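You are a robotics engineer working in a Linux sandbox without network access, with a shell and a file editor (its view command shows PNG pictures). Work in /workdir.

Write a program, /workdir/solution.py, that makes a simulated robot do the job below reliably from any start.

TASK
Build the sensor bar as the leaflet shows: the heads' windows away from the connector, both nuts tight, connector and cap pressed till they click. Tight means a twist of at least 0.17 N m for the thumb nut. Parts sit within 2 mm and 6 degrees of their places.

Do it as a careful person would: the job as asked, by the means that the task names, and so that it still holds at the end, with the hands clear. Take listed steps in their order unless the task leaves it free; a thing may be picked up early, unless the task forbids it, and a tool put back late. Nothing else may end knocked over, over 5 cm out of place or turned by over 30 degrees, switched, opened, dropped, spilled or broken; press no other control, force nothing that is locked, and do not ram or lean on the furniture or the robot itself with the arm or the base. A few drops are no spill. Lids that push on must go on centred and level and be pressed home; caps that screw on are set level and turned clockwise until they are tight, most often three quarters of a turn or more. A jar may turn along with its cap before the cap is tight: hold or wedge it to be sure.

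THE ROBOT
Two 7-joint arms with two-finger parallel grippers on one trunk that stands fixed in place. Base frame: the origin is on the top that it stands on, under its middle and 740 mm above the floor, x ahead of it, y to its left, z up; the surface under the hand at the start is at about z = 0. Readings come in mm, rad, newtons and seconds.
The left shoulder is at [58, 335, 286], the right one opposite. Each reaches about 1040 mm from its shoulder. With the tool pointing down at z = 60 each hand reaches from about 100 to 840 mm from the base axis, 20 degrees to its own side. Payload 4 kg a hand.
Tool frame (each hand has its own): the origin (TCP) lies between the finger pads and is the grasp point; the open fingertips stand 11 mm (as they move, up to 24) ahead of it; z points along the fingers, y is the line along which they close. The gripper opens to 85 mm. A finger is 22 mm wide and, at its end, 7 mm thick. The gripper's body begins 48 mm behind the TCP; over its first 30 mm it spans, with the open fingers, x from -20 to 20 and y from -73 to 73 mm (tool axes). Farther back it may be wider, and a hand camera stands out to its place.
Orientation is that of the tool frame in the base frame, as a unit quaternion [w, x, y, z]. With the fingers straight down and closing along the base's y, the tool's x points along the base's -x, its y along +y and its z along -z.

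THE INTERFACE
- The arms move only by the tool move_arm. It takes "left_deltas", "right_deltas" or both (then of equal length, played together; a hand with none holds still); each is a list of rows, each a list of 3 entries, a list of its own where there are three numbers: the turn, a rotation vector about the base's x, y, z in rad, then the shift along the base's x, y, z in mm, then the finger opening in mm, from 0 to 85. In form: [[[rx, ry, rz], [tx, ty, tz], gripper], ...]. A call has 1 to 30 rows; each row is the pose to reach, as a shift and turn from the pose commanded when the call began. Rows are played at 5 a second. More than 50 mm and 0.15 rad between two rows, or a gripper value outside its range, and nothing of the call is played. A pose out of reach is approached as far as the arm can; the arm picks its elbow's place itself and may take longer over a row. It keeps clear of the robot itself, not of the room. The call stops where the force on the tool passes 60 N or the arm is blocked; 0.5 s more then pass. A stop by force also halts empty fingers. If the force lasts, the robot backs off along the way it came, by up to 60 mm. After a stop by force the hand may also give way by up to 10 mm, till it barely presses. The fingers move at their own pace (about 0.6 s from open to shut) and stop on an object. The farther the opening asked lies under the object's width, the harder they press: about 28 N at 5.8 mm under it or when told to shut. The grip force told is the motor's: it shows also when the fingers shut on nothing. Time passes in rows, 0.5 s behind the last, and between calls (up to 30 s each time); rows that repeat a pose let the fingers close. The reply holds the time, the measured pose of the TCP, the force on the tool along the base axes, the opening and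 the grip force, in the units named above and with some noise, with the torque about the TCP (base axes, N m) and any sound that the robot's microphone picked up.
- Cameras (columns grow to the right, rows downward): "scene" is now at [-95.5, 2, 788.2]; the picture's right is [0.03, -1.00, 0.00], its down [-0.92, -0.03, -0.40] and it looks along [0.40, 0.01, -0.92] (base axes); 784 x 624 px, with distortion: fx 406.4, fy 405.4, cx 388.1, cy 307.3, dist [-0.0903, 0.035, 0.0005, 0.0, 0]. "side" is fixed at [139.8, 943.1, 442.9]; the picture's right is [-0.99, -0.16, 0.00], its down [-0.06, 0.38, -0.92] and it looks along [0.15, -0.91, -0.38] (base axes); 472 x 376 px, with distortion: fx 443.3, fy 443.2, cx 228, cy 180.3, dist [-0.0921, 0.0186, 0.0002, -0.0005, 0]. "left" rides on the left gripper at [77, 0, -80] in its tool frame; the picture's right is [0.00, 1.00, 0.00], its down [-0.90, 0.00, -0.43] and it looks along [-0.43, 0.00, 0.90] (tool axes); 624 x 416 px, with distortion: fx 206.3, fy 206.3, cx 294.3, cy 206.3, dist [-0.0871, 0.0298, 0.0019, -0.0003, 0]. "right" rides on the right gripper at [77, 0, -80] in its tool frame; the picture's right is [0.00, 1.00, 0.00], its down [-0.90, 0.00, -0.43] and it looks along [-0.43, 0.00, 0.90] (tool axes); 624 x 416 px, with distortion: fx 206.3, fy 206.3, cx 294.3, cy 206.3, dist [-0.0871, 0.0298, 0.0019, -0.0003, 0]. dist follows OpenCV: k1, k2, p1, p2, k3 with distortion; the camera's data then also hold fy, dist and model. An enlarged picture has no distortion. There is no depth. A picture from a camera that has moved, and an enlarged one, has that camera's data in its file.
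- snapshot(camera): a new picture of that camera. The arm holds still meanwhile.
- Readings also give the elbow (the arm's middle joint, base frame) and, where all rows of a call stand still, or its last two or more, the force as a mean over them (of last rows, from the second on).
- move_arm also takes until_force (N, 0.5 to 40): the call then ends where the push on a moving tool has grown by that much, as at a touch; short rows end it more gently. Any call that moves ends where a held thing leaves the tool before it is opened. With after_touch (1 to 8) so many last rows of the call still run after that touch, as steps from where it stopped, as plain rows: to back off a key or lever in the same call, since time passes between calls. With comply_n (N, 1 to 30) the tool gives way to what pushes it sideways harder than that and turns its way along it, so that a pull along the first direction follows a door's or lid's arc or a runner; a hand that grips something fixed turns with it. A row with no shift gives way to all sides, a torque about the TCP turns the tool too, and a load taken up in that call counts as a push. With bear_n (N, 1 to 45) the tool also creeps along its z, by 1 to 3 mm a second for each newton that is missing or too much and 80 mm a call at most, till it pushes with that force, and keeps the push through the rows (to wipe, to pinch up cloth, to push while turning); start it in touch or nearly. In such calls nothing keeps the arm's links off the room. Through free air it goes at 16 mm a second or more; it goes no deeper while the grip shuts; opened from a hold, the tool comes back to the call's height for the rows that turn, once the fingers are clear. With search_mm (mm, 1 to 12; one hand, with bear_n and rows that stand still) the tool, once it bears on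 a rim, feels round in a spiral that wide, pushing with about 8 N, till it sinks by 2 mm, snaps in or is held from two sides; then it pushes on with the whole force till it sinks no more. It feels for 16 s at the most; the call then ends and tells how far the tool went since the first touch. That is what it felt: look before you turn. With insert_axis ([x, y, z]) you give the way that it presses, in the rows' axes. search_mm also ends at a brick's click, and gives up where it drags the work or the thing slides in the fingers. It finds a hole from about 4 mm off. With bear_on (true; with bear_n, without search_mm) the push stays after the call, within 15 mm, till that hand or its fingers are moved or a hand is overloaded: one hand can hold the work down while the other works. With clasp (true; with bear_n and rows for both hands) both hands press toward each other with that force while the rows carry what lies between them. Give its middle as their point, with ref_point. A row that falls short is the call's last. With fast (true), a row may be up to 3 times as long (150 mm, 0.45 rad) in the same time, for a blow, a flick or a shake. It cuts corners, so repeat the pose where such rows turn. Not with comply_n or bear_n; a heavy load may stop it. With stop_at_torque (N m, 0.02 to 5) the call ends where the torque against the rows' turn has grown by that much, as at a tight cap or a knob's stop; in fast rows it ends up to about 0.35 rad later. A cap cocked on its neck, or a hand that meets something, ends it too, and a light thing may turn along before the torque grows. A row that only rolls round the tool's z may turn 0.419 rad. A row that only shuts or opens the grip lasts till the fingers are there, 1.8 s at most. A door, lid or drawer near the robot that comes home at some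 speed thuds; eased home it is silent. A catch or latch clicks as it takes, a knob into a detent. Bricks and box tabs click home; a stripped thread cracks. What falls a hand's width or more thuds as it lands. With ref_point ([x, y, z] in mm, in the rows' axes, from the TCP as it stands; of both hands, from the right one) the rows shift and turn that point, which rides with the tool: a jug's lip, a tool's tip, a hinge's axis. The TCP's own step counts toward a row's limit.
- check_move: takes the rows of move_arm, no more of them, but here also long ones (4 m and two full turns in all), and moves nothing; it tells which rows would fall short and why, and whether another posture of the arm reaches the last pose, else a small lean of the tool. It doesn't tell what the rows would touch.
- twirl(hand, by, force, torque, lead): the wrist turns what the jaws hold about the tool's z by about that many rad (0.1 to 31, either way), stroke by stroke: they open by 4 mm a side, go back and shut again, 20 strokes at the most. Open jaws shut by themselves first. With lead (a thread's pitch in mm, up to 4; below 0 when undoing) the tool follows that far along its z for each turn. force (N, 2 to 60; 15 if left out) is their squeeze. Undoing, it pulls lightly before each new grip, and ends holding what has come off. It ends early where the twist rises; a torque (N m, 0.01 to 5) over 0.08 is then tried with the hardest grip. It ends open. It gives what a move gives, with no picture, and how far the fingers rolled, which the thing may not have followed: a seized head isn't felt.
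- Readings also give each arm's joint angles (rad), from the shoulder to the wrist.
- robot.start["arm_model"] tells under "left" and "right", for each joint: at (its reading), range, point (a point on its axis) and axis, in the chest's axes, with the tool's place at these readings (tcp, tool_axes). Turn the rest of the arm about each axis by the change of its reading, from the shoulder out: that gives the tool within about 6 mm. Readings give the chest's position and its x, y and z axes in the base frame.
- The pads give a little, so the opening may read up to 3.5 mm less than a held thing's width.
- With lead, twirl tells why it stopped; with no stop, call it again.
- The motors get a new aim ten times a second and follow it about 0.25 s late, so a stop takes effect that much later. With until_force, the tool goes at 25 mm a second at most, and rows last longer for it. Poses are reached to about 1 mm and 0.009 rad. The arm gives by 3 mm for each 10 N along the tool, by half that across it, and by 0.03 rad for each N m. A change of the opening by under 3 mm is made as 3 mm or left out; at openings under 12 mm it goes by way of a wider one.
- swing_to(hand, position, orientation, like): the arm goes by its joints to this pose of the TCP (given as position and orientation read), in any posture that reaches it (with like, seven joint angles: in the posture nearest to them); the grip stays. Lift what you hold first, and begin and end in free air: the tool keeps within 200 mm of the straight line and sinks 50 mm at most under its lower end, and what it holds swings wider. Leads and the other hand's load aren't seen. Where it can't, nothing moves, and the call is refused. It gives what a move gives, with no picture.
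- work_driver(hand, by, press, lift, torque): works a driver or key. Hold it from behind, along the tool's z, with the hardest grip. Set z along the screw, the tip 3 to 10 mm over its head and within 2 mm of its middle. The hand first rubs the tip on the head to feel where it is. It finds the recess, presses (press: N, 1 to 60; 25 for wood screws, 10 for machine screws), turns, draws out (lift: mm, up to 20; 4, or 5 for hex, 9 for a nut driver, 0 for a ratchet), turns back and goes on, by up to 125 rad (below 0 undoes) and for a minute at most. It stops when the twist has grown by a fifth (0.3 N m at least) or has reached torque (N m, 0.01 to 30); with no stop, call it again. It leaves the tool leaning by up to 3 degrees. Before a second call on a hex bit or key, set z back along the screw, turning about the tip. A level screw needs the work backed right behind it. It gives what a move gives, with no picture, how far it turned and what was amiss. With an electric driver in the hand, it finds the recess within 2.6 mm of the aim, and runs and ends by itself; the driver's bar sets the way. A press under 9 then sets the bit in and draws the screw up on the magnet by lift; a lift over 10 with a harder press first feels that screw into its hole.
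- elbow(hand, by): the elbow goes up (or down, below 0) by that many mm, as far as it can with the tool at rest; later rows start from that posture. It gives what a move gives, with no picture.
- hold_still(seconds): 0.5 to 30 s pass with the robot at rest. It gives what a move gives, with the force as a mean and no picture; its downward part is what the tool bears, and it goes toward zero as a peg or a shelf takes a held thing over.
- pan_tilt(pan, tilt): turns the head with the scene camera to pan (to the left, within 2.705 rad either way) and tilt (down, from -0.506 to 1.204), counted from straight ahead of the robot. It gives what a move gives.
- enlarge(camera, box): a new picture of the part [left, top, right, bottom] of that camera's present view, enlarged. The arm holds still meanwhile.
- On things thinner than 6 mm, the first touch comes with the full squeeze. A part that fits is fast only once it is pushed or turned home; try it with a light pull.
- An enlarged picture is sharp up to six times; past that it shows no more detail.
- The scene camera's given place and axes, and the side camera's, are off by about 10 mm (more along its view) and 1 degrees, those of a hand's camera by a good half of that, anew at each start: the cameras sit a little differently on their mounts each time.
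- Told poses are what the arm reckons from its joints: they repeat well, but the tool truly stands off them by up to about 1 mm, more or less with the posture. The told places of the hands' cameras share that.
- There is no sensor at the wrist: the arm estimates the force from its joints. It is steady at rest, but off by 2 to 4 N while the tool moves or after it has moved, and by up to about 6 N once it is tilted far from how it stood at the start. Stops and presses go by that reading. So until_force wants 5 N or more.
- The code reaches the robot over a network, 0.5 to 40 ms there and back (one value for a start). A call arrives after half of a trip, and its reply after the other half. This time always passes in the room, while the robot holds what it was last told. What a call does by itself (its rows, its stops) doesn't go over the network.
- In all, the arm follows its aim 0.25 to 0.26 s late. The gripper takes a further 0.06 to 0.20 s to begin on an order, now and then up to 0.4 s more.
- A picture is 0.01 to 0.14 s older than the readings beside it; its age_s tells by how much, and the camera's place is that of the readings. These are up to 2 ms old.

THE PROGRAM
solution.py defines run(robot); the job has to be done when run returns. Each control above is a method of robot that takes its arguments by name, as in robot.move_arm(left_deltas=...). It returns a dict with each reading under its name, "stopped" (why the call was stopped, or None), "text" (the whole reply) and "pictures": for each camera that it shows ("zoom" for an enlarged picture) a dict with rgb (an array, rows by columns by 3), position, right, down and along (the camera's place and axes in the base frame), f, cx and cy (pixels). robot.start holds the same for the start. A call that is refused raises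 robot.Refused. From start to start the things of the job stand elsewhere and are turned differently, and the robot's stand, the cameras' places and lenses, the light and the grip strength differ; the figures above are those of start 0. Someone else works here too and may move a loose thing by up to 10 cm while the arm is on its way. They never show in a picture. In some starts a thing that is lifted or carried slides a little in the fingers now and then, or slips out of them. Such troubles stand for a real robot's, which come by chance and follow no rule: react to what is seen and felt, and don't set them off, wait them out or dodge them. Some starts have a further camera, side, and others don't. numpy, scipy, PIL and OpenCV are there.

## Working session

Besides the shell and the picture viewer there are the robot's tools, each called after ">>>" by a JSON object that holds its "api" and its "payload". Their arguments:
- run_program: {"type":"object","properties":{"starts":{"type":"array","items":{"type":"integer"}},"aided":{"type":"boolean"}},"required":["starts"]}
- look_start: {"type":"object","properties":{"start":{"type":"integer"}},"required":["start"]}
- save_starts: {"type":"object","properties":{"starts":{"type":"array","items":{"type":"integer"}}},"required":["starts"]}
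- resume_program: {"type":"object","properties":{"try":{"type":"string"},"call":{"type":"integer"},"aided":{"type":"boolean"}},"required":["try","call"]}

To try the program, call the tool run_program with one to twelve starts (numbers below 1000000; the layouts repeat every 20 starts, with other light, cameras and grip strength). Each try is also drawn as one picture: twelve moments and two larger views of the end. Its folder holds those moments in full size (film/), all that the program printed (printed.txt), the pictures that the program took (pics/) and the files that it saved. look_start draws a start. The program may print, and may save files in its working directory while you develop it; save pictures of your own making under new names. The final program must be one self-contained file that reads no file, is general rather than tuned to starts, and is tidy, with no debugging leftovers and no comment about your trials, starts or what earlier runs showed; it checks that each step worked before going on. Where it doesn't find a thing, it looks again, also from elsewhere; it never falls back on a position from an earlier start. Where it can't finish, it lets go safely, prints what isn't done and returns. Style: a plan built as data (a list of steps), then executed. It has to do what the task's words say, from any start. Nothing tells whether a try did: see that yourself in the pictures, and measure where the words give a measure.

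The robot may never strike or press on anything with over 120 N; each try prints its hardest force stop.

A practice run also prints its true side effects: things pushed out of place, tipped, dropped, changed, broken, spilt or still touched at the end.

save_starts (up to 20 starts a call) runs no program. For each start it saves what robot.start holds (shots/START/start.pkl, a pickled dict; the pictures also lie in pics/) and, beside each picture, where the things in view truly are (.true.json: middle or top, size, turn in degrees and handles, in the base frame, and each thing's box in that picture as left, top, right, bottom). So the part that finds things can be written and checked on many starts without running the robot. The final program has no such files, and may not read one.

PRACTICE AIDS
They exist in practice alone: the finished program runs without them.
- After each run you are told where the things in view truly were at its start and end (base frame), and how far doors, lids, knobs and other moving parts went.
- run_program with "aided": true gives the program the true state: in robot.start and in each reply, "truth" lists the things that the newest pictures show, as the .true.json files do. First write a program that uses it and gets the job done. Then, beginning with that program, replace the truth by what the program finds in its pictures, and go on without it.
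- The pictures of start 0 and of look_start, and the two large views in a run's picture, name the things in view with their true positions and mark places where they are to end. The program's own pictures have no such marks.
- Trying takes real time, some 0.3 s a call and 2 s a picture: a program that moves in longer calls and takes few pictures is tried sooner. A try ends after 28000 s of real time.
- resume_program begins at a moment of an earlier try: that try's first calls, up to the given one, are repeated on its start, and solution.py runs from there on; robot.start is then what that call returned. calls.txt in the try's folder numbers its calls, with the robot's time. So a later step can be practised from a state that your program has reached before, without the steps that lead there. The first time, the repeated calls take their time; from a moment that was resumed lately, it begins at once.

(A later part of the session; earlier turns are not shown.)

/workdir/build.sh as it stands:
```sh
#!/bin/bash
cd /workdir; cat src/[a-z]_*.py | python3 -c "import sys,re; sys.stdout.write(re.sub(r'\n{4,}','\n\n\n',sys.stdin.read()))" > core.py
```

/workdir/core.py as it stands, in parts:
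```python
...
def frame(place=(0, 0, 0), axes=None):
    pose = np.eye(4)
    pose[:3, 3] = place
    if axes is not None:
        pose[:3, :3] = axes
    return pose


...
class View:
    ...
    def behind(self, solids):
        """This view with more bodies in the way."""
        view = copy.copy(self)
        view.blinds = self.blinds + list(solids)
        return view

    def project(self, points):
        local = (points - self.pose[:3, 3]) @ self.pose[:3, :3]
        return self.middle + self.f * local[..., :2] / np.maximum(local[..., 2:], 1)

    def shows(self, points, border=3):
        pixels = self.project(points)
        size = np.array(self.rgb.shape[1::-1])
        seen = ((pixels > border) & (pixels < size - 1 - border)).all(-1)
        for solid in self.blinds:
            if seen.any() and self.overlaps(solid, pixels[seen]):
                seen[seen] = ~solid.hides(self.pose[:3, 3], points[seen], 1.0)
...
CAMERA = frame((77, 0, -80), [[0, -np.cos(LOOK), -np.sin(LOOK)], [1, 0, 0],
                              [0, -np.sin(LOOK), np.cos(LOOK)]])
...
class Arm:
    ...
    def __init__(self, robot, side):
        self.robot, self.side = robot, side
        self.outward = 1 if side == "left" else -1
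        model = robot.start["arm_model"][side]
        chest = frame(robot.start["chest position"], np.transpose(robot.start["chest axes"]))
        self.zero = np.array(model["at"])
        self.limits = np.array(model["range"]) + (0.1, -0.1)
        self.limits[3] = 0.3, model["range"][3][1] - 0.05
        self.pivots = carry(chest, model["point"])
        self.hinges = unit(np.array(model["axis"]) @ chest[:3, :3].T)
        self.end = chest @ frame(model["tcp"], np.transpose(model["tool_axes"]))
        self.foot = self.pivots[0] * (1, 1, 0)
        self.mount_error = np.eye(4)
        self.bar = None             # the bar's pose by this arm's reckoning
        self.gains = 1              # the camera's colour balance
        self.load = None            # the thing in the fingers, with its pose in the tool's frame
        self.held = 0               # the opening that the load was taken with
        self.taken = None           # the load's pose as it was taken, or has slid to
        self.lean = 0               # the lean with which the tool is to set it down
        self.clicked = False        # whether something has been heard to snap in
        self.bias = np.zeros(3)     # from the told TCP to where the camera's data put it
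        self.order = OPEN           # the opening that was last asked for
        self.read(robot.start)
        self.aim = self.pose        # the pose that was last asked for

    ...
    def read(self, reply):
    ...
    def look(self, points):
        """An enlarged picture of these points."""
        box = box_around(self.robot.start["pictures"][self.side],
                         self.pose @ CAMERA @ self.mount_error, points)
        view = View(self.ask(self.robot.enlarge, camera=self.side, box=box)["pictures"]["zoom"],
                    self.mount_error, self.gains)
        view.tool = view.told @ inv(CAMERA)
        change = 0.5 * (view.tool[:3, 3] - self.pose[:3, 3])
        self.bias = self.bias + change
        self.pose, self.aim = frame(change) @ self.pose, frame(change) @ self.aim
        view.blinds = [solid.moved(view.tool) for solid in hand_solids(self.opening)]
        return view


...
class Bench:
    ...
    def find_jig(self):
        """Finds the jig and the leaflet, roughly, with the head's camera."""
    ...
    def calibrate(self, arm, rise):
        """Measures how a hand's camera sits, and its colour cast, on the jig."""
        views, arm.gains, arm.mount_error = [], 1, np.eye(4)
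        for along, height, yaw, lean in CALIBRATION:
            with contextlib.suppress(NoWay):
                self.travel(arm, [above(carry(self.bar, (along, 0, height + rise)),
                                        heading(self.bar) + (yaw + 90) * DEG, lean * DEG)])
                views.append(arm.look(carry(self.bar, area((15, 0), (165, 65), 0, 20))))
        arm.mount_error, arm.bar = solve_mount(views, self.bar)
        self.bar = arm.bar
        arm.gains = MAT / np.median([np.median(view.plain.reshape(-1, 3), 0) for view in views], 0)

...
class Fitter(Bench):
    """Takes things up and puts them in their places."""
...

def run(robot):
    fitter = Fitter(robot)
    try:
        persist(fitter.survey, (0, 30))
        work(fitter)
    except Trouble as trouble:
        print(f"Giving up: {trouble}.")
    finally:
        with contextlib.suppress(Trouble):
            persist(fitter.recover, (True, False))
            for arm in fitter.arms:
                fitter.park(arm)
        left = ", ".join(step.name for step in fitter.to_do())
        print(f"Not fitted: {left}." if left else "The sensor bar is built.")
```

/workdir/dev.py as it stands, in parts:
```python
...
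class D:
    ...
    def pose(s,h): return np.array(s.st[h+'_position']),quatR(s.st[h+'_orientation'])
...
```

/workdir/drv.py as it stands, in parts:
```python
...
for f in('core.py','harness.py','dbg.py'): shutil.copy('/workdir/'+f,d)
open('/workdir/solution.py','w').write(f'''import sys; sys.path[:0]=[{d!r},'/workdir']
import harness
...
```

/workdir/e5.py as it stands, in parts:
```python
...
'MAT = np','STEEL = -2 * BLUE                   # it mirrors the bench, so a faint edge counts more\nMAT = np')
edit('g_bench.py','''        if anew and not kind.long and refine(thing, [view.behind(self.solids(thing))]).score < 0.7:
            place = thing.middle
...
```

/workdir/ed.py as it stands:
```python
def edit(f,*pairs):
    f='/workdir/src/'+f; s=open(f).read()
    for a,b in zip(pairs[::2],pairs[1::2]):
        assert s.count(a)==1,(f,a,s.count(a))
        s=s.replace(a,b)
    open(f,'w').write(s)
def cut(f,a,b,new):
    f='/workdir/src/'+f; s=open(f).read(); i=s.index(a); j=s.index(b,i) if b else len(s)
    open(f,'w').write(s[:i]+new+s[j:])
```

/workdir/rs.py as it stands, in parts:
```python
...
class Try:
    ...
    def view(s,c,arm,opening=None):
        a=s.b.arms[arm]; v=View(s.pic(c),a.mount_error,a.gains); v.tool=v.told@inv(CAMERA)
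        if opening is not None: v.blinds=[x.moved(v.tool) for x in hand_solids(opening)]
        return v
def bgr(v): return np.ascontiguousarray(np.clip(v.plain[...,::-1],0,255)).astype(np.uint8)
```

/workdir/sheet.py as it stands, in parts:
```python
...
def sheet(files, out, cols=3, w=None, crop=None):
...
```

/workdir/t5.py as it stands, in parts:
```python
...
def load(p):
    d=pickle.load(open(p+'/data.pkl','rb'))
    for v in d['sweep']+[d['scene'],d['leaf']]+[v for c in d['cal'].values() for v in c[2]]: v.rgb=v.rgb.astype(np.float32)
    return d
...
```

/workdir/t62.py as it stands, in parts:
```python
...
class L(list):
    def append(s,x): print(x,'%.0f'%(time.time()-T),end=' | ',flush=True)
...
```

```bash
cd /workdir; python3 - <<'E'
from ed import *
edit('e_arm.py',
'''        self.mount_error = np.eye(4)
        self.bar = None ''','''        self.camera = CAMERA        # the camera's told pose in the tool's frame
        self.mount_error = np.eye(4)
        self.bar = None ''',
'''                         self.pose @ CAMERA @ self.mount_error, points)''',
'''                         self.pose @ self.camera @ self.mount_error, points)''',
'''        view.tool = view.told @ inv(CAMERA)
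        change = 0.5 * (view.tool[:3, 3] - self.pose[:3, 3])
''','''        view.tool = view.told @ inv(self.camera)
        view.bias = self.bias + view.tool[:3, 3] - self.pose[:3, 3]
        change = 0.5 * (view.bias - self.bias)
''',
'''        return view


def box_around''','''        return view

    def place_camera(self, views):
        """Corrects the camera's place on the hand by the part of these views' bias that turns with the tool."""
        slopes = [np.c_[view.tool[:3, :3], np.eye(3)] for view in views] + [0.3 * np.eye(6)[3:]]
        biases = [view.bias for view in views] + [np.zeros(3)]
        offset = np.linalg.lstsq(np.concatenate(slopes), np.concatenate(biases), rcond=None)[0][:3]
        if norm(offset) > 1.1:
            self.camera = frame(offset) @ self.camera


def box_around''')
edit('g_bench.py','''        self.bar = arm.bar
        arm.gains''','''        arm.place_camera(views)
        self.bar = arm.bar
        arm.gains''')
E
./build.sh; python3 - <<'E'
s=open('/workdir/core.py').read()
assert "        if norm(offset) > 1.1:" in s
s=s.replace("        if norm(offset) > 1.1:","        print(self.side,len(views),offset.round(2),np.round([v.bias for v in views],1).tolist())\n        if norm(offset) > 1.1:")
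s=s[:s.index('def run(robot):')]+'''
def run(robot):
    f=Fitter(robot)
    f.find_jig()
    for arm in f.arms:
        f.calibrate(arm,0)
'''
open('/workdir/solution.py','w').write(s)
E
d=$(ls -d runs/049*815); awk '{print $1,$2,$4}' $d/calls.txt | sed -n '330,470p' | tr '\n' ';'
```

```text
330 609.3 move_arm;331 610.4 move_arm;332 610.5 enlarge;333 610.5 enlarge;334 612.0 swing_to;335 612.0 enlarge;336 612.1 enlarge;337 614.5 swing_to;338 614.5 enlarge;339 614.6 enlarge;340 617.6 swing_to;341 617.7 enlarge;342 618.0 enlarge;343 620.2 move_arm;344 621.3 swing_to;345 621.4 enlarge;346 624.9 move_arm;347 625.0 enlarge;348 626.5 move_arm;349 628.4 move_arm;350 629.7 move_arm;351 630.9 move_arm;352 632.1 move_arm;353 633.5 swing_to;354 635.0 swing_to;355 636.5 swing_to;356 636.5 enlarge;357 637.7 move_arm;358 637.7 enlarge;359 637.8 enlarge;360 639.1 move_arm;361 640.5 move_arm;362 642.2 move_arm;363 643.4 move_arm;364 644.7 move_arm;365 645.8 move_arm;366 645.9 enlarge;367 646.0 enlarge;368 648.4 swing_to;369 648.4 enlarge;370 648.7 enlarge;371 655.5 move_arm;372 670.0 swing_to;373 670.0 enlarge;374 673.6 move_arm;375 673.6 enlarge;376 675.1 move_arm;377 676.6 move_arm;378 677.8 move_arm;379 682.2 move_arm;380 683.8 swing_to;381 683.8 enlarge;382 688.6 enlarge;383 694.4 swing_to;384 694.4 enlarge;385 700.0 enlarge;386 706.0 swing_to;387 706.0 enlarge;388 715.1 swing_to;389 715.2 enlarge;390 715.5 enlarge;391 721.2 swing_to;392 721.2 enlarge;393 721.7 enlarge;394 735.9 swing_to;395 735.9 enlarge;396 738.3 swing_to;397 738.4 enlarge;398 741.2 swing_to;399 741.3 enlarge;400 743.5 swing_to;401 743.5 enlarge;402 746.6 swing_to;403 749.4 swing_to;404 752.0 swing_to;405 754.7 swing_to;406 757.3 swing_to;407 757.3 enlarge;408 759.6 swing_to;409 759.6 enlarge;410 762.1 swing_to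;411 762.2 enlarge;412 764.5 swing_to;413 764.6 enlarge;414 769.4 swing_to;415 769.4 enlarge;416 775.8 swing_to;417 775.9 enlarge;418 776.1 enlarge;419 797.1 swing_to;420 797.2 enlarge;421 797.5 enlarge;422 801.5 swing_to;423 801.6 enlarge;424 801.9 enlarge;425 812.9 swing_to;426 812.9 enlarge;427 813.9 enlarge;428 822.8 swing_to;429 822.8 enlarge;430 829.2 swing_to;431 829.3 enlarge;432 829.5 enlarge;433 833.2 swing_to;434 833.2 enlarge;435 838.0 enlarge;436 843.5 swing_to;437 846.0 swing_to;438 848.5 swing_to;439 851.0 swing_to;440 853.0 swing_to;441 854.9 swing_to;442 854.9 enlarge;443 858.1 swing_to;444 858.1 enlarge;445 860.9 swing_to;446 860.9 enlarge;447 863.3 swing_to;448 863.3 enlarge;449 866.5 swing_to;450 869.2 swing_to;451 871.8 swing_to;452 874.4 swing_to;453 877.0 swing_to;454 877.0 enlarge;455 879.4 swing_to;456 879.4 enlarge;457 882.0 swing_to;458 882.0 enlarge;459 884.4 swing_to;460 884.5 enlarge;461 889.5 swing_to;462 889.6 enlarge;463 897.4 swing_to;464 897.4 enlarge;465 898.8 enlarge;466 902.6 move_arm;467 903.8 swing_to;468 903.8 enlarge;469 907.4 move_arm;470 907.5 enlarge;
```

>>> {"api": "run_program", "payload": {"starts": [808,18,815]}}

```text
start 808: the program ran to its end; ended at 121 s after 42 calls; force stops 0; side effects: none; picture: runs/055_start808/film.png
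truly, at the start (base frame, mm): circuit board middle [294.0, 276.0, 17.0], turned -111.0 degrees; light baffle middle [463.0, 169.0, 12.0], turned 154.0 degrees; cover plate middle [220.0, 309.0, 16.0], turned -111.0 degrees; sensor head middle [250.0, -314.0, 24.0], turned -88.0 degrees; red lens middle [222.0, -232.0, 8.0], turned -137.0 degrees; sensor head middle [252.0, -364.0, 24.0], turned -88.0 degrees; green lens middle [462.0, -136.0, 8.0], turned 31.0 degrees; sensor head middle [254.0, -414.0, 24.0], turned -88.0 degrees; yellow lens middle [185.0, -471.0, 8.0], turned 24.0 degrees; sensor head middle [256.0, -464.0, 24.0], turned -88.0 degrees; purple lens middle [389.0, -182.0, 8.0], turned -67.0 degrees; thumb nut middle [167.0, -47.0, 7.0], turned 38.0 degrees; thumb nut middle [436.0, -476.0, 7.0], turned 84.0 degrees; round connector middle [188.0, -147.0, 10.0], turned 167.0 degrees; connector cap middle [442.0, -356.0, 7.0], turned 75.0 degrees; leaflet middle [622.0, -149.0, 133.0], turned -99.0 degrees
truly, at the end (base frame, mm): circuit board middle [294.0, 276.0, 17.0], turned -111.0 degrees; light baffle middle [463.0, 169.0, 12.0], turned 154.0 degrees; cover plate middle [220.0, 309.0, 16.0], turned -111.0 degrees; sensor head middle [250.0, -314.0, 24.0], turned -88.0 degrees; red lens middle [222.0, -232.0, 8.0], turned -137.0 degrees; sensor head middle [252.0, -364.0, 24.0], turned -88.0 degrees; green lens middle [462.0, -136.0, 8.0], turned 31.0 degrees; sensor head middle [254.0, -414.0, 24.0], turned -88.0 degrees; yellow lens middle [185.0, -471.0, 8.0], turned 24.0 degrees; sensor head middle [256.0, -464.0, 24.0], turned -88.0 degrees; purple lens middle [389.0, -182.0, 8.0], turned -67.0 degrees; thumb nut middle [167.0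, -47.0, 7.0], turned 38.0 degrees; thumb nut middle [436.0, -476.0, 7.0], turned 84.0 degrees; round connector middle [188.0, -147.0, 10.0], turned 167.0 degrees; connector cap middle [442.0, -356.0, 7.0], turned 75.0 degrees; bar base middle [315.0, -50.0, 34.0], turned -90.0 degrees
left 6 [-1.87 -0.14  4.18] [[2.0, -0.4, -4.0], [0.2, 1.6, -4.4], [1.8, -0.5, -4.1], [-0.0, -0.4, -4.5], [1.8, -0.2, -4.2], [-0.1, -2.2, -4.2]]
right 6 [-0.11 -0.14 -0.37] [[0.3, 0.3, 1.1], [0.1, 0.9, 0.8], [0.2, 0.3, 0.7], [0.2, 0.5, 0.8], [0.0, 0.3, 0.6], [0.1, 0.6, 1.1]]

start 18: the program ran to its end; ended at 124 s after 43 calls; force stops 0; side effects: none; picture: runs/055_start18/film.png
truly, at the start (base frame, mm): circuit board middle [247.0, 262.0, 17.0], turned -108.0 degrees; light baffle middle [577.0, 267.0, 12.0], turned 54.0 degrees; cover plate middle [173.0, 292.0, 16.0], turned -108.0 degrees; sensor head middle [278.0, -221.0, 24.0], turned -93.0 degrees; red lens middle [459.0, -274.0, 8.0], turned -4.0 degrees; sensor head middle [276.0, -271.0, 24.0], turned -93.0 degrees; green lens middle [175.0, 61.0, 8.0], turned 71.0 degrees; sensor head middle [274.0, -321.0, 24.0], turned -93.0 degrees; yellow lens middle [460.0, -401.0, 8.0], turned 53.0 degrees; sensor head middle [272.0, -371.0, 24.0], turned -93.0 degrees; purple lens middle [408.0, -52.0, 8.0], turned -122.0 degrees; thumb nut middle [279.0, -485.0, 7.0], turned -124.0 degrees; thumb nut middle [241.0, -90.0, 7.0], turned 168.0 degrees; round connector middle [89.0, -95.0, 10.0], turned 9.0 degrees; connector cap middle [482.0, -350.0, 7.0], turned -21.0 degrees; leaflet middle [586.0, -61.0, 133.0], turned -91.0 degrees
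truly, at the end (base frame, mm): circuit board middle [247.0, 262.0, 17.0], turned -108.0 degrees; light baffle middle [577.0, 267.0, 12.0], turned 54.0 degrees; cover plate middle [173.0, 292.0, 16.0], turned -108.0 degrees; sensor head middle [278.0, -221.0, 24.0], turned -93.0 degrees; red lens middle [459.0, -274.0, 8.0], turned -4.0 degrees; sensor head middle [276.0, -271.0, 24.0], turned -93.0 degrees; green lens middle [175.0, 61.0, 8.0], turned 71.0 degrees; sensor head middle [274.0, -321.0, 24.0], turned -93.0 degrees; yellow lens middle [460.0, -401.0, 8.0], turned 53.0 degrees; sensor head middle [272.0, -371.0, 24.0], turned -93.0 degrees; purple lens middle [408.0, -52.0, 8.0], turned -122.0 degrees; thumb nut middle [279.0, -485.0, 7.0], turned -124.0 degrees; thumb nut middle [241.0, -90.0, 7.0], turned 168.0 degrees; round connector middle [89.0, -95.0, 10.0], turned 9.0 degrees; connector cap middle [482.0, -350.0, 7.0], turned -21.0 degrees; bar base middle [315.0, 0.0, 34.0], turned -90.0 degrees
left 6 [ 1.55 -0.13  1.05] [[-1.4, 0.3, -1.0], [0.1, -1.4, -1.3], [-1.5, -0.1, -1.0], [-1.7, -0.2, 0.0], [-1.3, 0.2, -0.9], [-0.1, 1.8, -0.9]]
right 6 [-0.05  0.11  0.31] [[0.1, -0.2, 0.9], [0.0, -0.2, 0.8], [0.1, -0.1, 0.7], [-0.3, -0.6, 0.5], [0.3, -0.2, 0.9], [0.3, -0.4, 0.6]]

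start 815: the program ran to its end; ended at 121 s after 39 calls; force stops 0; side effects: none; picture: runs/055_start815/film.png
truly, at the start (base frame, mm): circuit board middle [252.0, 395.0, 17.0], turned -102.0 degrees; light baffle middle [473.0, 485.0, 12.0], turned -174.0 degrees; cover plate middle [174.0, 417.0, 16.0], turned -102.0 degrees; sensor head middle [215.0, -102.0, 24.0], turned -83.0 degrees; red lens middle [160.0, -24.0, 8.0], turned -161.0 degrees; sensor head middle [221.0, -152.0, 24.0], turned -83.0 degrees; green lens middle [369.0, 34.0, 8.0], turned 80.0 degrees; sensor head middle [227.0, -201.0, 24.0], turned -83.0 degrees; yellow lens middle [452.0, -275.0, 8.0], turned -112.0 degrees; sensor head middle [232.0, -251.0, 24.0], turned -83.0 degrees; purple lens middle [228.0, 117.0, 8.0], turned 123.0 degrees; thumb nut middle [372.0, -330.0, 7.0], turned 124.0 degrees; thumb nut middle [252.0, 24.0, 7.0], turned -22.0 degrees; round connector middle [265.0, -353.0, 10.0], turned 124.0 degrees; connector cap middle [441.0, -42.0, 7.0], turned 175.0 degrees; small parts rack middle [283.0, -169.0, 10.0], turned -83.0 degrees
truly, at the end (base frame, mm): circuit board middle [252.0, 395.0, 17.0], turned -102.0 degrees; light baffle middle [473.0, 485.0, 12.0], turned -174.0 degrees; cover plate middle [174.0, 417.0, 16.0], turned -102.0 degrees; sensor head middle [215.0, -102.0, 24.0], turned -83.0 degrees; red lens middle [160.0, -24.0, 8.0], turned -161.0 degrees; sensor head middle [221.0, -152.0, 24.0], turned -83.0 degrees; green lens middle [369.0, 34.0, 8.0], turned 80.0 degrees; sensor head middle [227.0, -201.0, 24.0], turned -83.0 degrees; yellow lens middle [452.0, -275.0, 8.0], turned -112.0 degrees;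 sensor head middle [232.0, -251.0, 24.0], turned -83.0 degrees; purple lens middle [228.0, 117.0, 8.0], turned 123.0 degrees; thumb nut middle [372.0, -330.0, 7.0], turned 124.0 degrees; thumb nut middle [252.0, 24.0, 7.0], turned -22.0 degrees; round connector middle [265.0, -353.0, 10.0], turned 124.0 degrees; connector cap middle [441.0, -42.0, 7.0], turned 175.0 degrees; bar base middle [315.0, 150.0, 34.0], turned -90.0 degrees
left 6 [-0.   -0.08  0.63] [[-0.2, 0.2, -0.5], [0.3, 0.1, -0.1], [0.2, 0.1, -0.2], [-0.3, 0.1, -0.5], [-0.1, -0.1, -0.5], [-0.1, -0.0, -0.5]]
right 6 [0.11 0.14 0.2 ] [[-0.4, -0.2, 0.3], [-0.5, -0.1, 0.6], [-0.6, 0.1, 0.4], [-0.8, 0.2, 0.6], [-0.5, 0.1, 1.2], [-0.1, 0.0, 0.6]]
```

```bash
cd /workdir; cp core.py solution.py; cat > t68.py <<'E'
from rs import *
T=Try('049_start815'); b=T.b; ims=[]
for c in (369,370,373,375,381,382,384,387,389):
    v=T.view(c,0,23); print(c,np.round(v.tool[:3,3],1), np.round(v.tool[:3,2],3)); im=bgr(v); cv2.putText(im,str(c),(5,25),0,0.8,(0,0,255),2); ims.append(im)
sheet(ims,'v/s.png',3)
E
export OMP_NUM_THREADS=1 OPENBLAS_NUM_THREADS=1; python3 t68.py; cat shots/15/pics/*scene*.true.json | python3 -c "
import json,sys
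j=json.load(sys.stdin)
for t in (j if isinstance(j,list) else j.get('things',j)): print(t)
" | cut -c1-250 | grep -i 'lens\|jig\|base'
```

```text
369 [368.3  62.  119.8] [ 0.  0. -1.]
370 [368.4  62.  119.8] [ 0.  0. -1.]
373 [369.4  32.3 130.7] [ 0. -0. -1.]
375 [369.8  32.   60.8] [-0.  0. -1.]
381 [344.   43.7 119.8] [-0.  0. -1.]
382 [344.   43.7 119.8] [-0.  0. -1.]
384 [341.4  34.6 119.5] [-0.  0. -1.]
387 [394.7  31.7 215.6] [ 0. -0. -1.]
389 [343.2  23.2 119. ] [ 0.  0. -1.]
{'name': 'red lens', 'centre': [160.0, -24.0, 8.0], 'size': [16.0, 16.0, 16.0], 'yaw': -161.0, 'tilt': 0, 'foot_top_z': [0.0, 16.0], 'box': [411, 387, 419, 397]}
{'name': 'green lens', 'centre': [369.0, 34.0, 8.0], 'size': [16.0, 16.0, 16.0], 'yaw': 80.0, 'tilt': 90, 'foot_top_z': [-2.0, 17.0], 'box': [393, 287, 402, 297]}
{'name': 'yellow lens', 'centre': [452.0, -275.0, 8.0], 'size': [16.0, 16.0, 16.0], 'yaw': -112.0, 'tilt': 0, 'foot_top_z': [0.0, 16.0], 'box': [539, 271, 547, 281]}
{'name': 'purple lens', 'centre': [228.0, 117.0, 8.0], 'size': [16.0, 16.0, 16.0], 'yaw': 123.0, 'tilt': 0, 'foot_top_z': [0.0, 16.0], 'box': [342, 345, 351, 354]}
```

View /workdir/v/s.png

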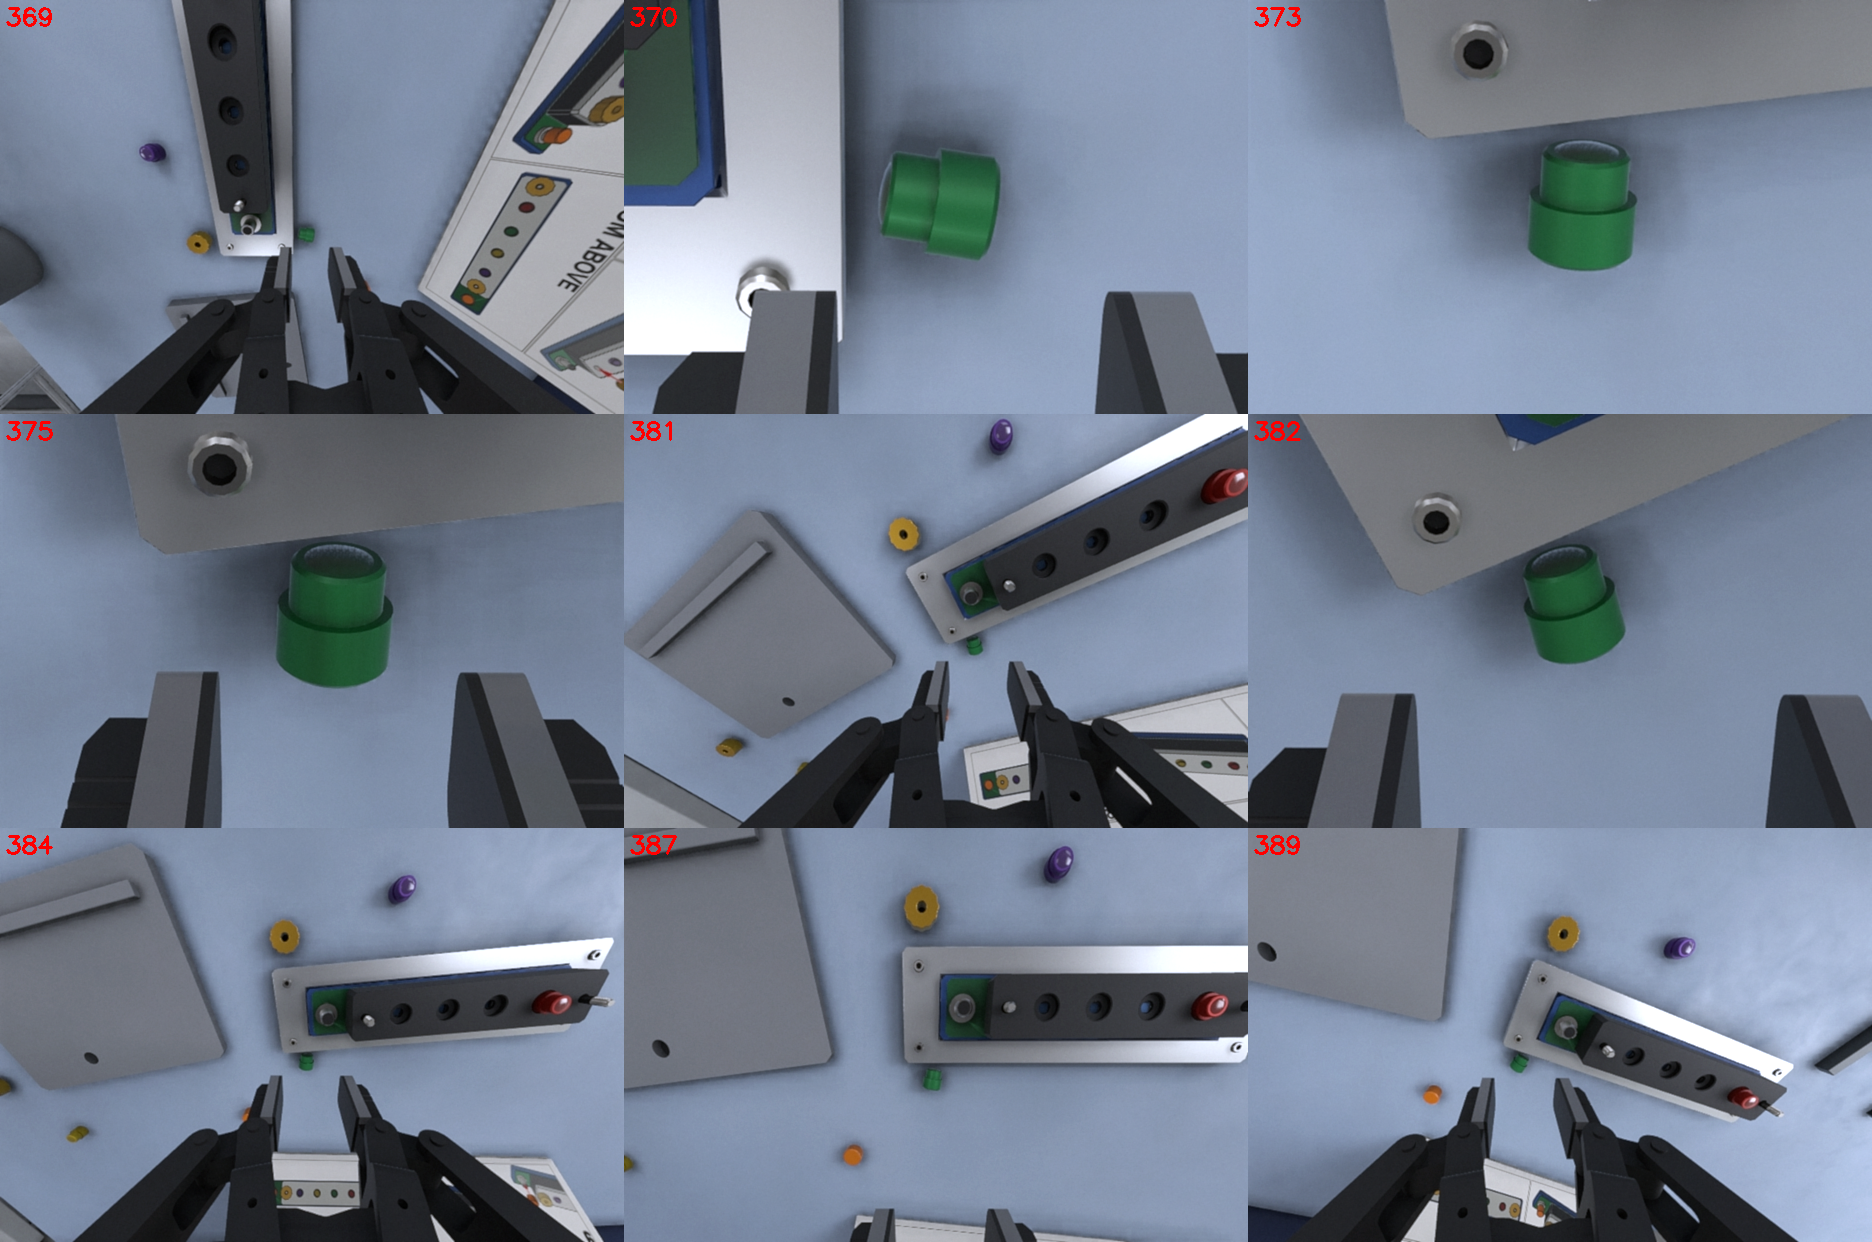

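```bash
cd /workdir; cat > solution.py <<'E'
def run(robot):
    print(robot.start["text"][:700])
E
d=$(ls -d runs/049*815); awk '{print $1,$2,$4}' $d/calls.txt | sed -n '470,500p' | tr '\n' ';'; cat > t68.py <<'E'
from rs import *
T=Try('049_start815'); b=T.b; ims=[]
for c in [c for c in T.f if 463<c<500][:9]:
    v=T.view(c,0,23); print(c,np.round(v.tool[:3,3],1), np.round(v.tool[:3,2],3)); im=bgr(v); cv2.putText(im,str(c),(5,25),0,0.8,(0,0,255),2); ims.append(im)
sheet(ims,'v/s.png',3)
E
export OMP_NUM_THREADS=1 OPENBLAS_NUM_THREADS=1; python3 t68.py
```

```text
470 907.5 enlarge;471 908.9 move_arm;472 910.9 move_arm;473 912.0 move_arm;474 914.8 move_arm;475 916.0 move_arm;476 917.1 swing_to;477 918.3 swing_to;478 919.4 swing_to;479 919.5 enlarge;480 921.2 move_arm;481 923.1 move_arm;482 924.3 move_arm;483 925.8 move_arm;484 927.1 move_arm;485 928.2 swing_to;486 928.3 enlarge;487 928.5 enlarge;488 930.2 move_arm;489 936.5 swing_to;490 936.6 enlarge;491 940.1 move_arm;492 940.2 enlarge;493 941.6 move_arm;494 943.6 move_arm;495 944.9 move_arm;496 947.8 move_arm;497 949.0 move_arm;498 951.0 swing_to;499 953.0 swing_to;500 955.3 swing_to;464 [397.5  33.1 120.5] [-0.  0. -1.]
465 [397.7  33.2 120.4] [-0.  0. -1.]
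468 [370.4  32.8 131.4] [-0.  0. -1.]
470 [370.5  32.9  61. ] [-0. -0. -1.]
479 [ 483.5 -167.9   59.7] [-0.  0. -1.]
486 [ 505.  -177.5  119.8] [-0.  0. -1.]
487 [ 505.  -177.5  120.1] [-0. -0. -1.]
490 [ 447.1 -145.9  121.1] [ 0.61 -0.36 -0.71]
492 [ 447.7 -146.6   50.7] [ 0.61 -0.36 -0.7 ]
```

View /workdir/v/s.png

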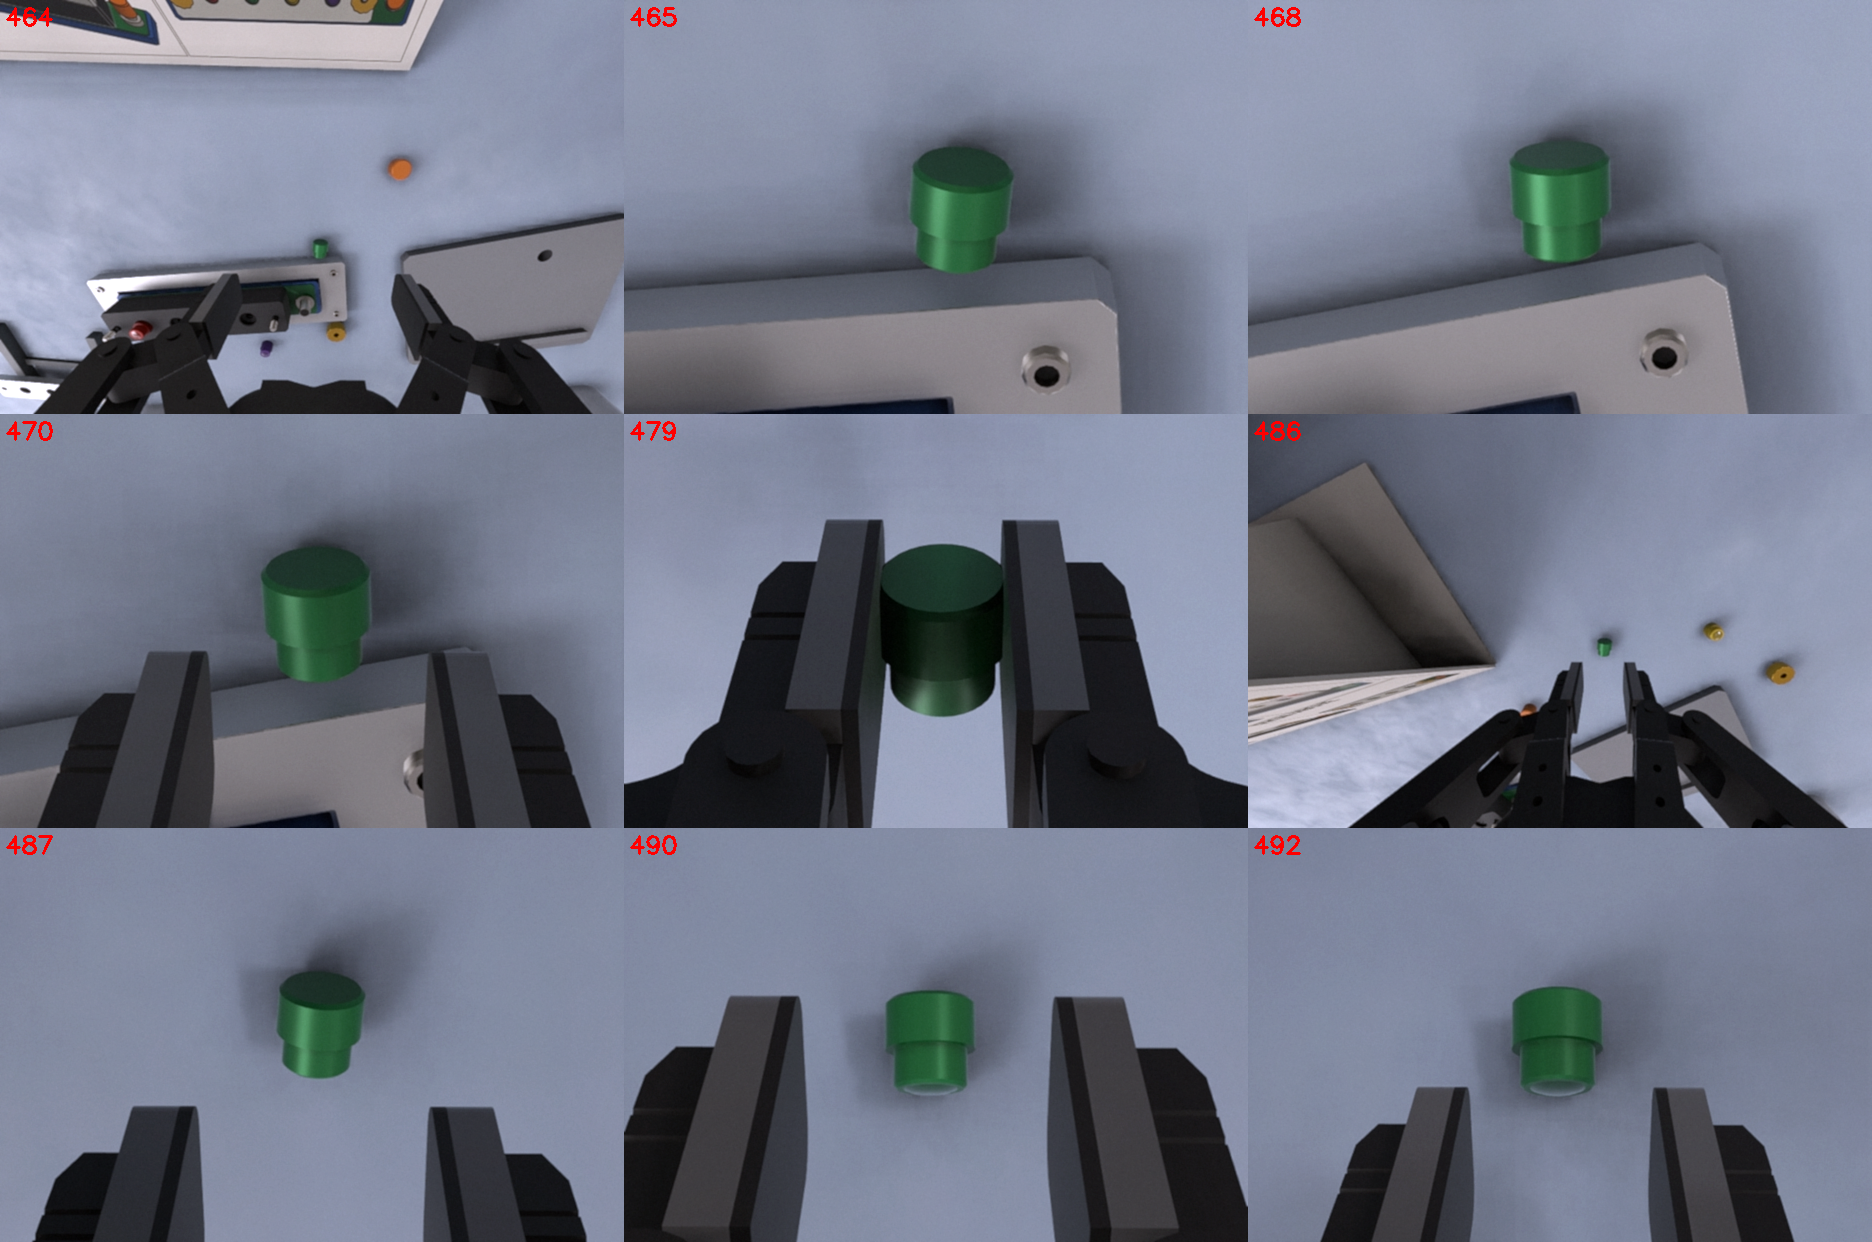

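>>> {"api": "resume_program", "payload": {"try": "049_start815", "call": 377}}

```text
start 815: the program ran to its end; ended at 677 s after 0 calls; force stops 0; side effects: none; picture: runs/056_start815/film.png
truly, at the start (base frame, mm): circuit board middle [252.0, 395.0, 17.0], turned -102.0 degrees; light baffle middle [473.0, 485.0, 12.0], turned -174.0 degrees; cover plate middle [174.0, 417.0, 16.0], turned -102.0 degrees; sensor head middle [215.0, -102.0, 24.0], turned -83.0 degrees; red lens middle [160.0, -24.0, 8.0], turned -161.0 degrees; sensor head middle [221.0, -152.0, 24.0], turned -83.0 degrees; green lens middle [369.0, 34.0, 8.0], turned 80.0 degrees; sensor head middle [227.0, -201.0, 24.0], turned -83.0 degrees; yellow lens middle [452.0, -275.0, 8.0], turned -112.0 degrees; sensor head middle [232.0, -251.0, 24.0], turned -83.0 degrees; purple lens middle [228.0, 117.0, 8.0], turned 123.0 degrees; thumb nut middle [372.0, -330.0, 7.0], turned 124.0 degrees; thumb nut middle [252.0, 24.0, 7.0], turned -22.0 degrees; round connector middle [265.0, -353.0, 10.0], turned 124.0 degrees; connector cap middle [441.0, -42.0, 7.0], turned 175.0 degrees; small parts rack middle [283.0, -169.0, 10.0], turned -83.0 degrees
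truly, at the end (base frame, mm): circuit board middle [315.0, 150.0, 24.0], turned -90.0 degrees; light baffle middle [315.0, 165.0, 33.0], turned 90.0 degrees; cover plate middle [174.0, 417.0, 16.0], turned -102.0 degrees; sensor head middle [315.0, 107.0, 31.0], turned -90.0 degrees; red lens middle [315.0, 219.0, 48.0], turned -118.0 degrees; sensor head middle [315.0, 143.0, 31.0], turned -90.0 degrees; green lens middle [369.0, 34.0, 8.0], turned 80.0 degrees; sensor head middle [315.0, 179.0, 31.0], turned -90.0 degrees; yellow lens middle [452.0, -275.0, 8.0], turned -112.0 degrees; sensor head middle [315.0, 215.0, 31.0], turned -90.0 degrees; purple lens middle [228.0, 117.0, 8.0], turned 123.0 degrees; thumb nut middle [372.0, -330.0, 7.0], turned 124.0 degrees; thumb nut middle [252.0, 24.0, 7.0], turned -22.0 degrees; round connector middle [315.0, 55.0, 26.0], turned 89.0 degrees; connector cap middle [441.0, -42.0, 7.0], turned 175.0 degrees; bar base middle [315.0, 150.0, 34.0], turned -90.0 degrees
clock: 676.6
left_position: [368.8, 33.7, 38.0]
left_orientation: [0.0, 0.101, 0.995, 0.002]
left_force: [-0.1, 3.3, 1.1]
left_moment: [-0.61, -0.01, -0.03]
left_opening: 26.4
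left_grasp_force: 0.3
left_joint angles: [0.71, 0.679, -0.077, 1.908, 0.094, 0.56, 2.494]
left_elbow: [263.1, 162.0, 614.1]
right_position: [-87.7, -705.7, 233.1]
right_orientation: [0.0, -0.385, 0.923, 0.0]
right_force: [1.5, 1.5, 0.4]
right_moment: [0.08, 0.34, 0.03]
right_opening: 85.2
right_grasp_force: 0.0
right_joint angles: [-1.897, 0.3, 0.068, 1.751, -0.023, 1.093, -0.379]
right_elbow: [15.1, -446.0, 687.8]
left joints allow a turn about the tool's z of: [1.571, -6.283]
chest position: [-0.1, -0.1, 285.8]
chest
```

```bash
cd /workdir; cp core.py solution.py; d=$(ls -d runs/049*815); awk '{print $1,$2,$4}' $d/calls.txt | sed -n '495,520p' | tr '\n' ';'; cat > t68.py <<'E'
from rs import *
T=Try('049_start815'); b=T.b; ims=[]
for c in [c for c in T.f if 493<c<530][:6]:
    v=T.view(c,1,23); print(c,np.round(v.tool[:3,3],1), np.round(v.tool[:3,2],3)); im=bgr(v); cv2.putText(im,str(c),(5,25),0,0.8,(0,0,255),2); ims.append(im)
sheet(ims,'v/s.png',3)
E
export OMP_NUM_THREADS=1 OPENBLAS_NUM_THREADS=1; python3 t68.py
```

```text
495 944.9 move_arm;496 947.8 move_arm;497 949.0 move_arm;498 951.0 swing_to;499 953.0 swing_to;500 955.3 swing_to;501 956.5 move_arm;502 959.7 move_arm;503 962.3 swing_to;504 962.3 enlarge;505 966.0 swing_to;506 969.4 swing_to;507 971.6 swing_to;508 973.6 swing_to;509 973.7 enlarge;510 976.7 swing_to;511 979.5 swing_to;512 979.5 enlarge;513 982.2 swing_to;514 982.2 enlarge;515 984.5 swing_to;516 984.5 enlarge;517 987.9 swing_to;518 990.7 swing_to;519 993.4 swing_to;520 996.0 swing_to;504 [ 297.3 -254.9  215.7] [ 0.  0. -1.]
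509 [199.6 314.2 350. ] [-0.    0.01 -1.  ]
512 [459.9 313.8 349.6] [-0.   -0.01 -1.  ]
514 [459.9 614.5 349. ] [-0. -0. -1.]
516 [199.3 614.2 349.8] [-0.  0. -1.]
522 [199.2  15.1 350.8] [ 0.  0. -1.]
```

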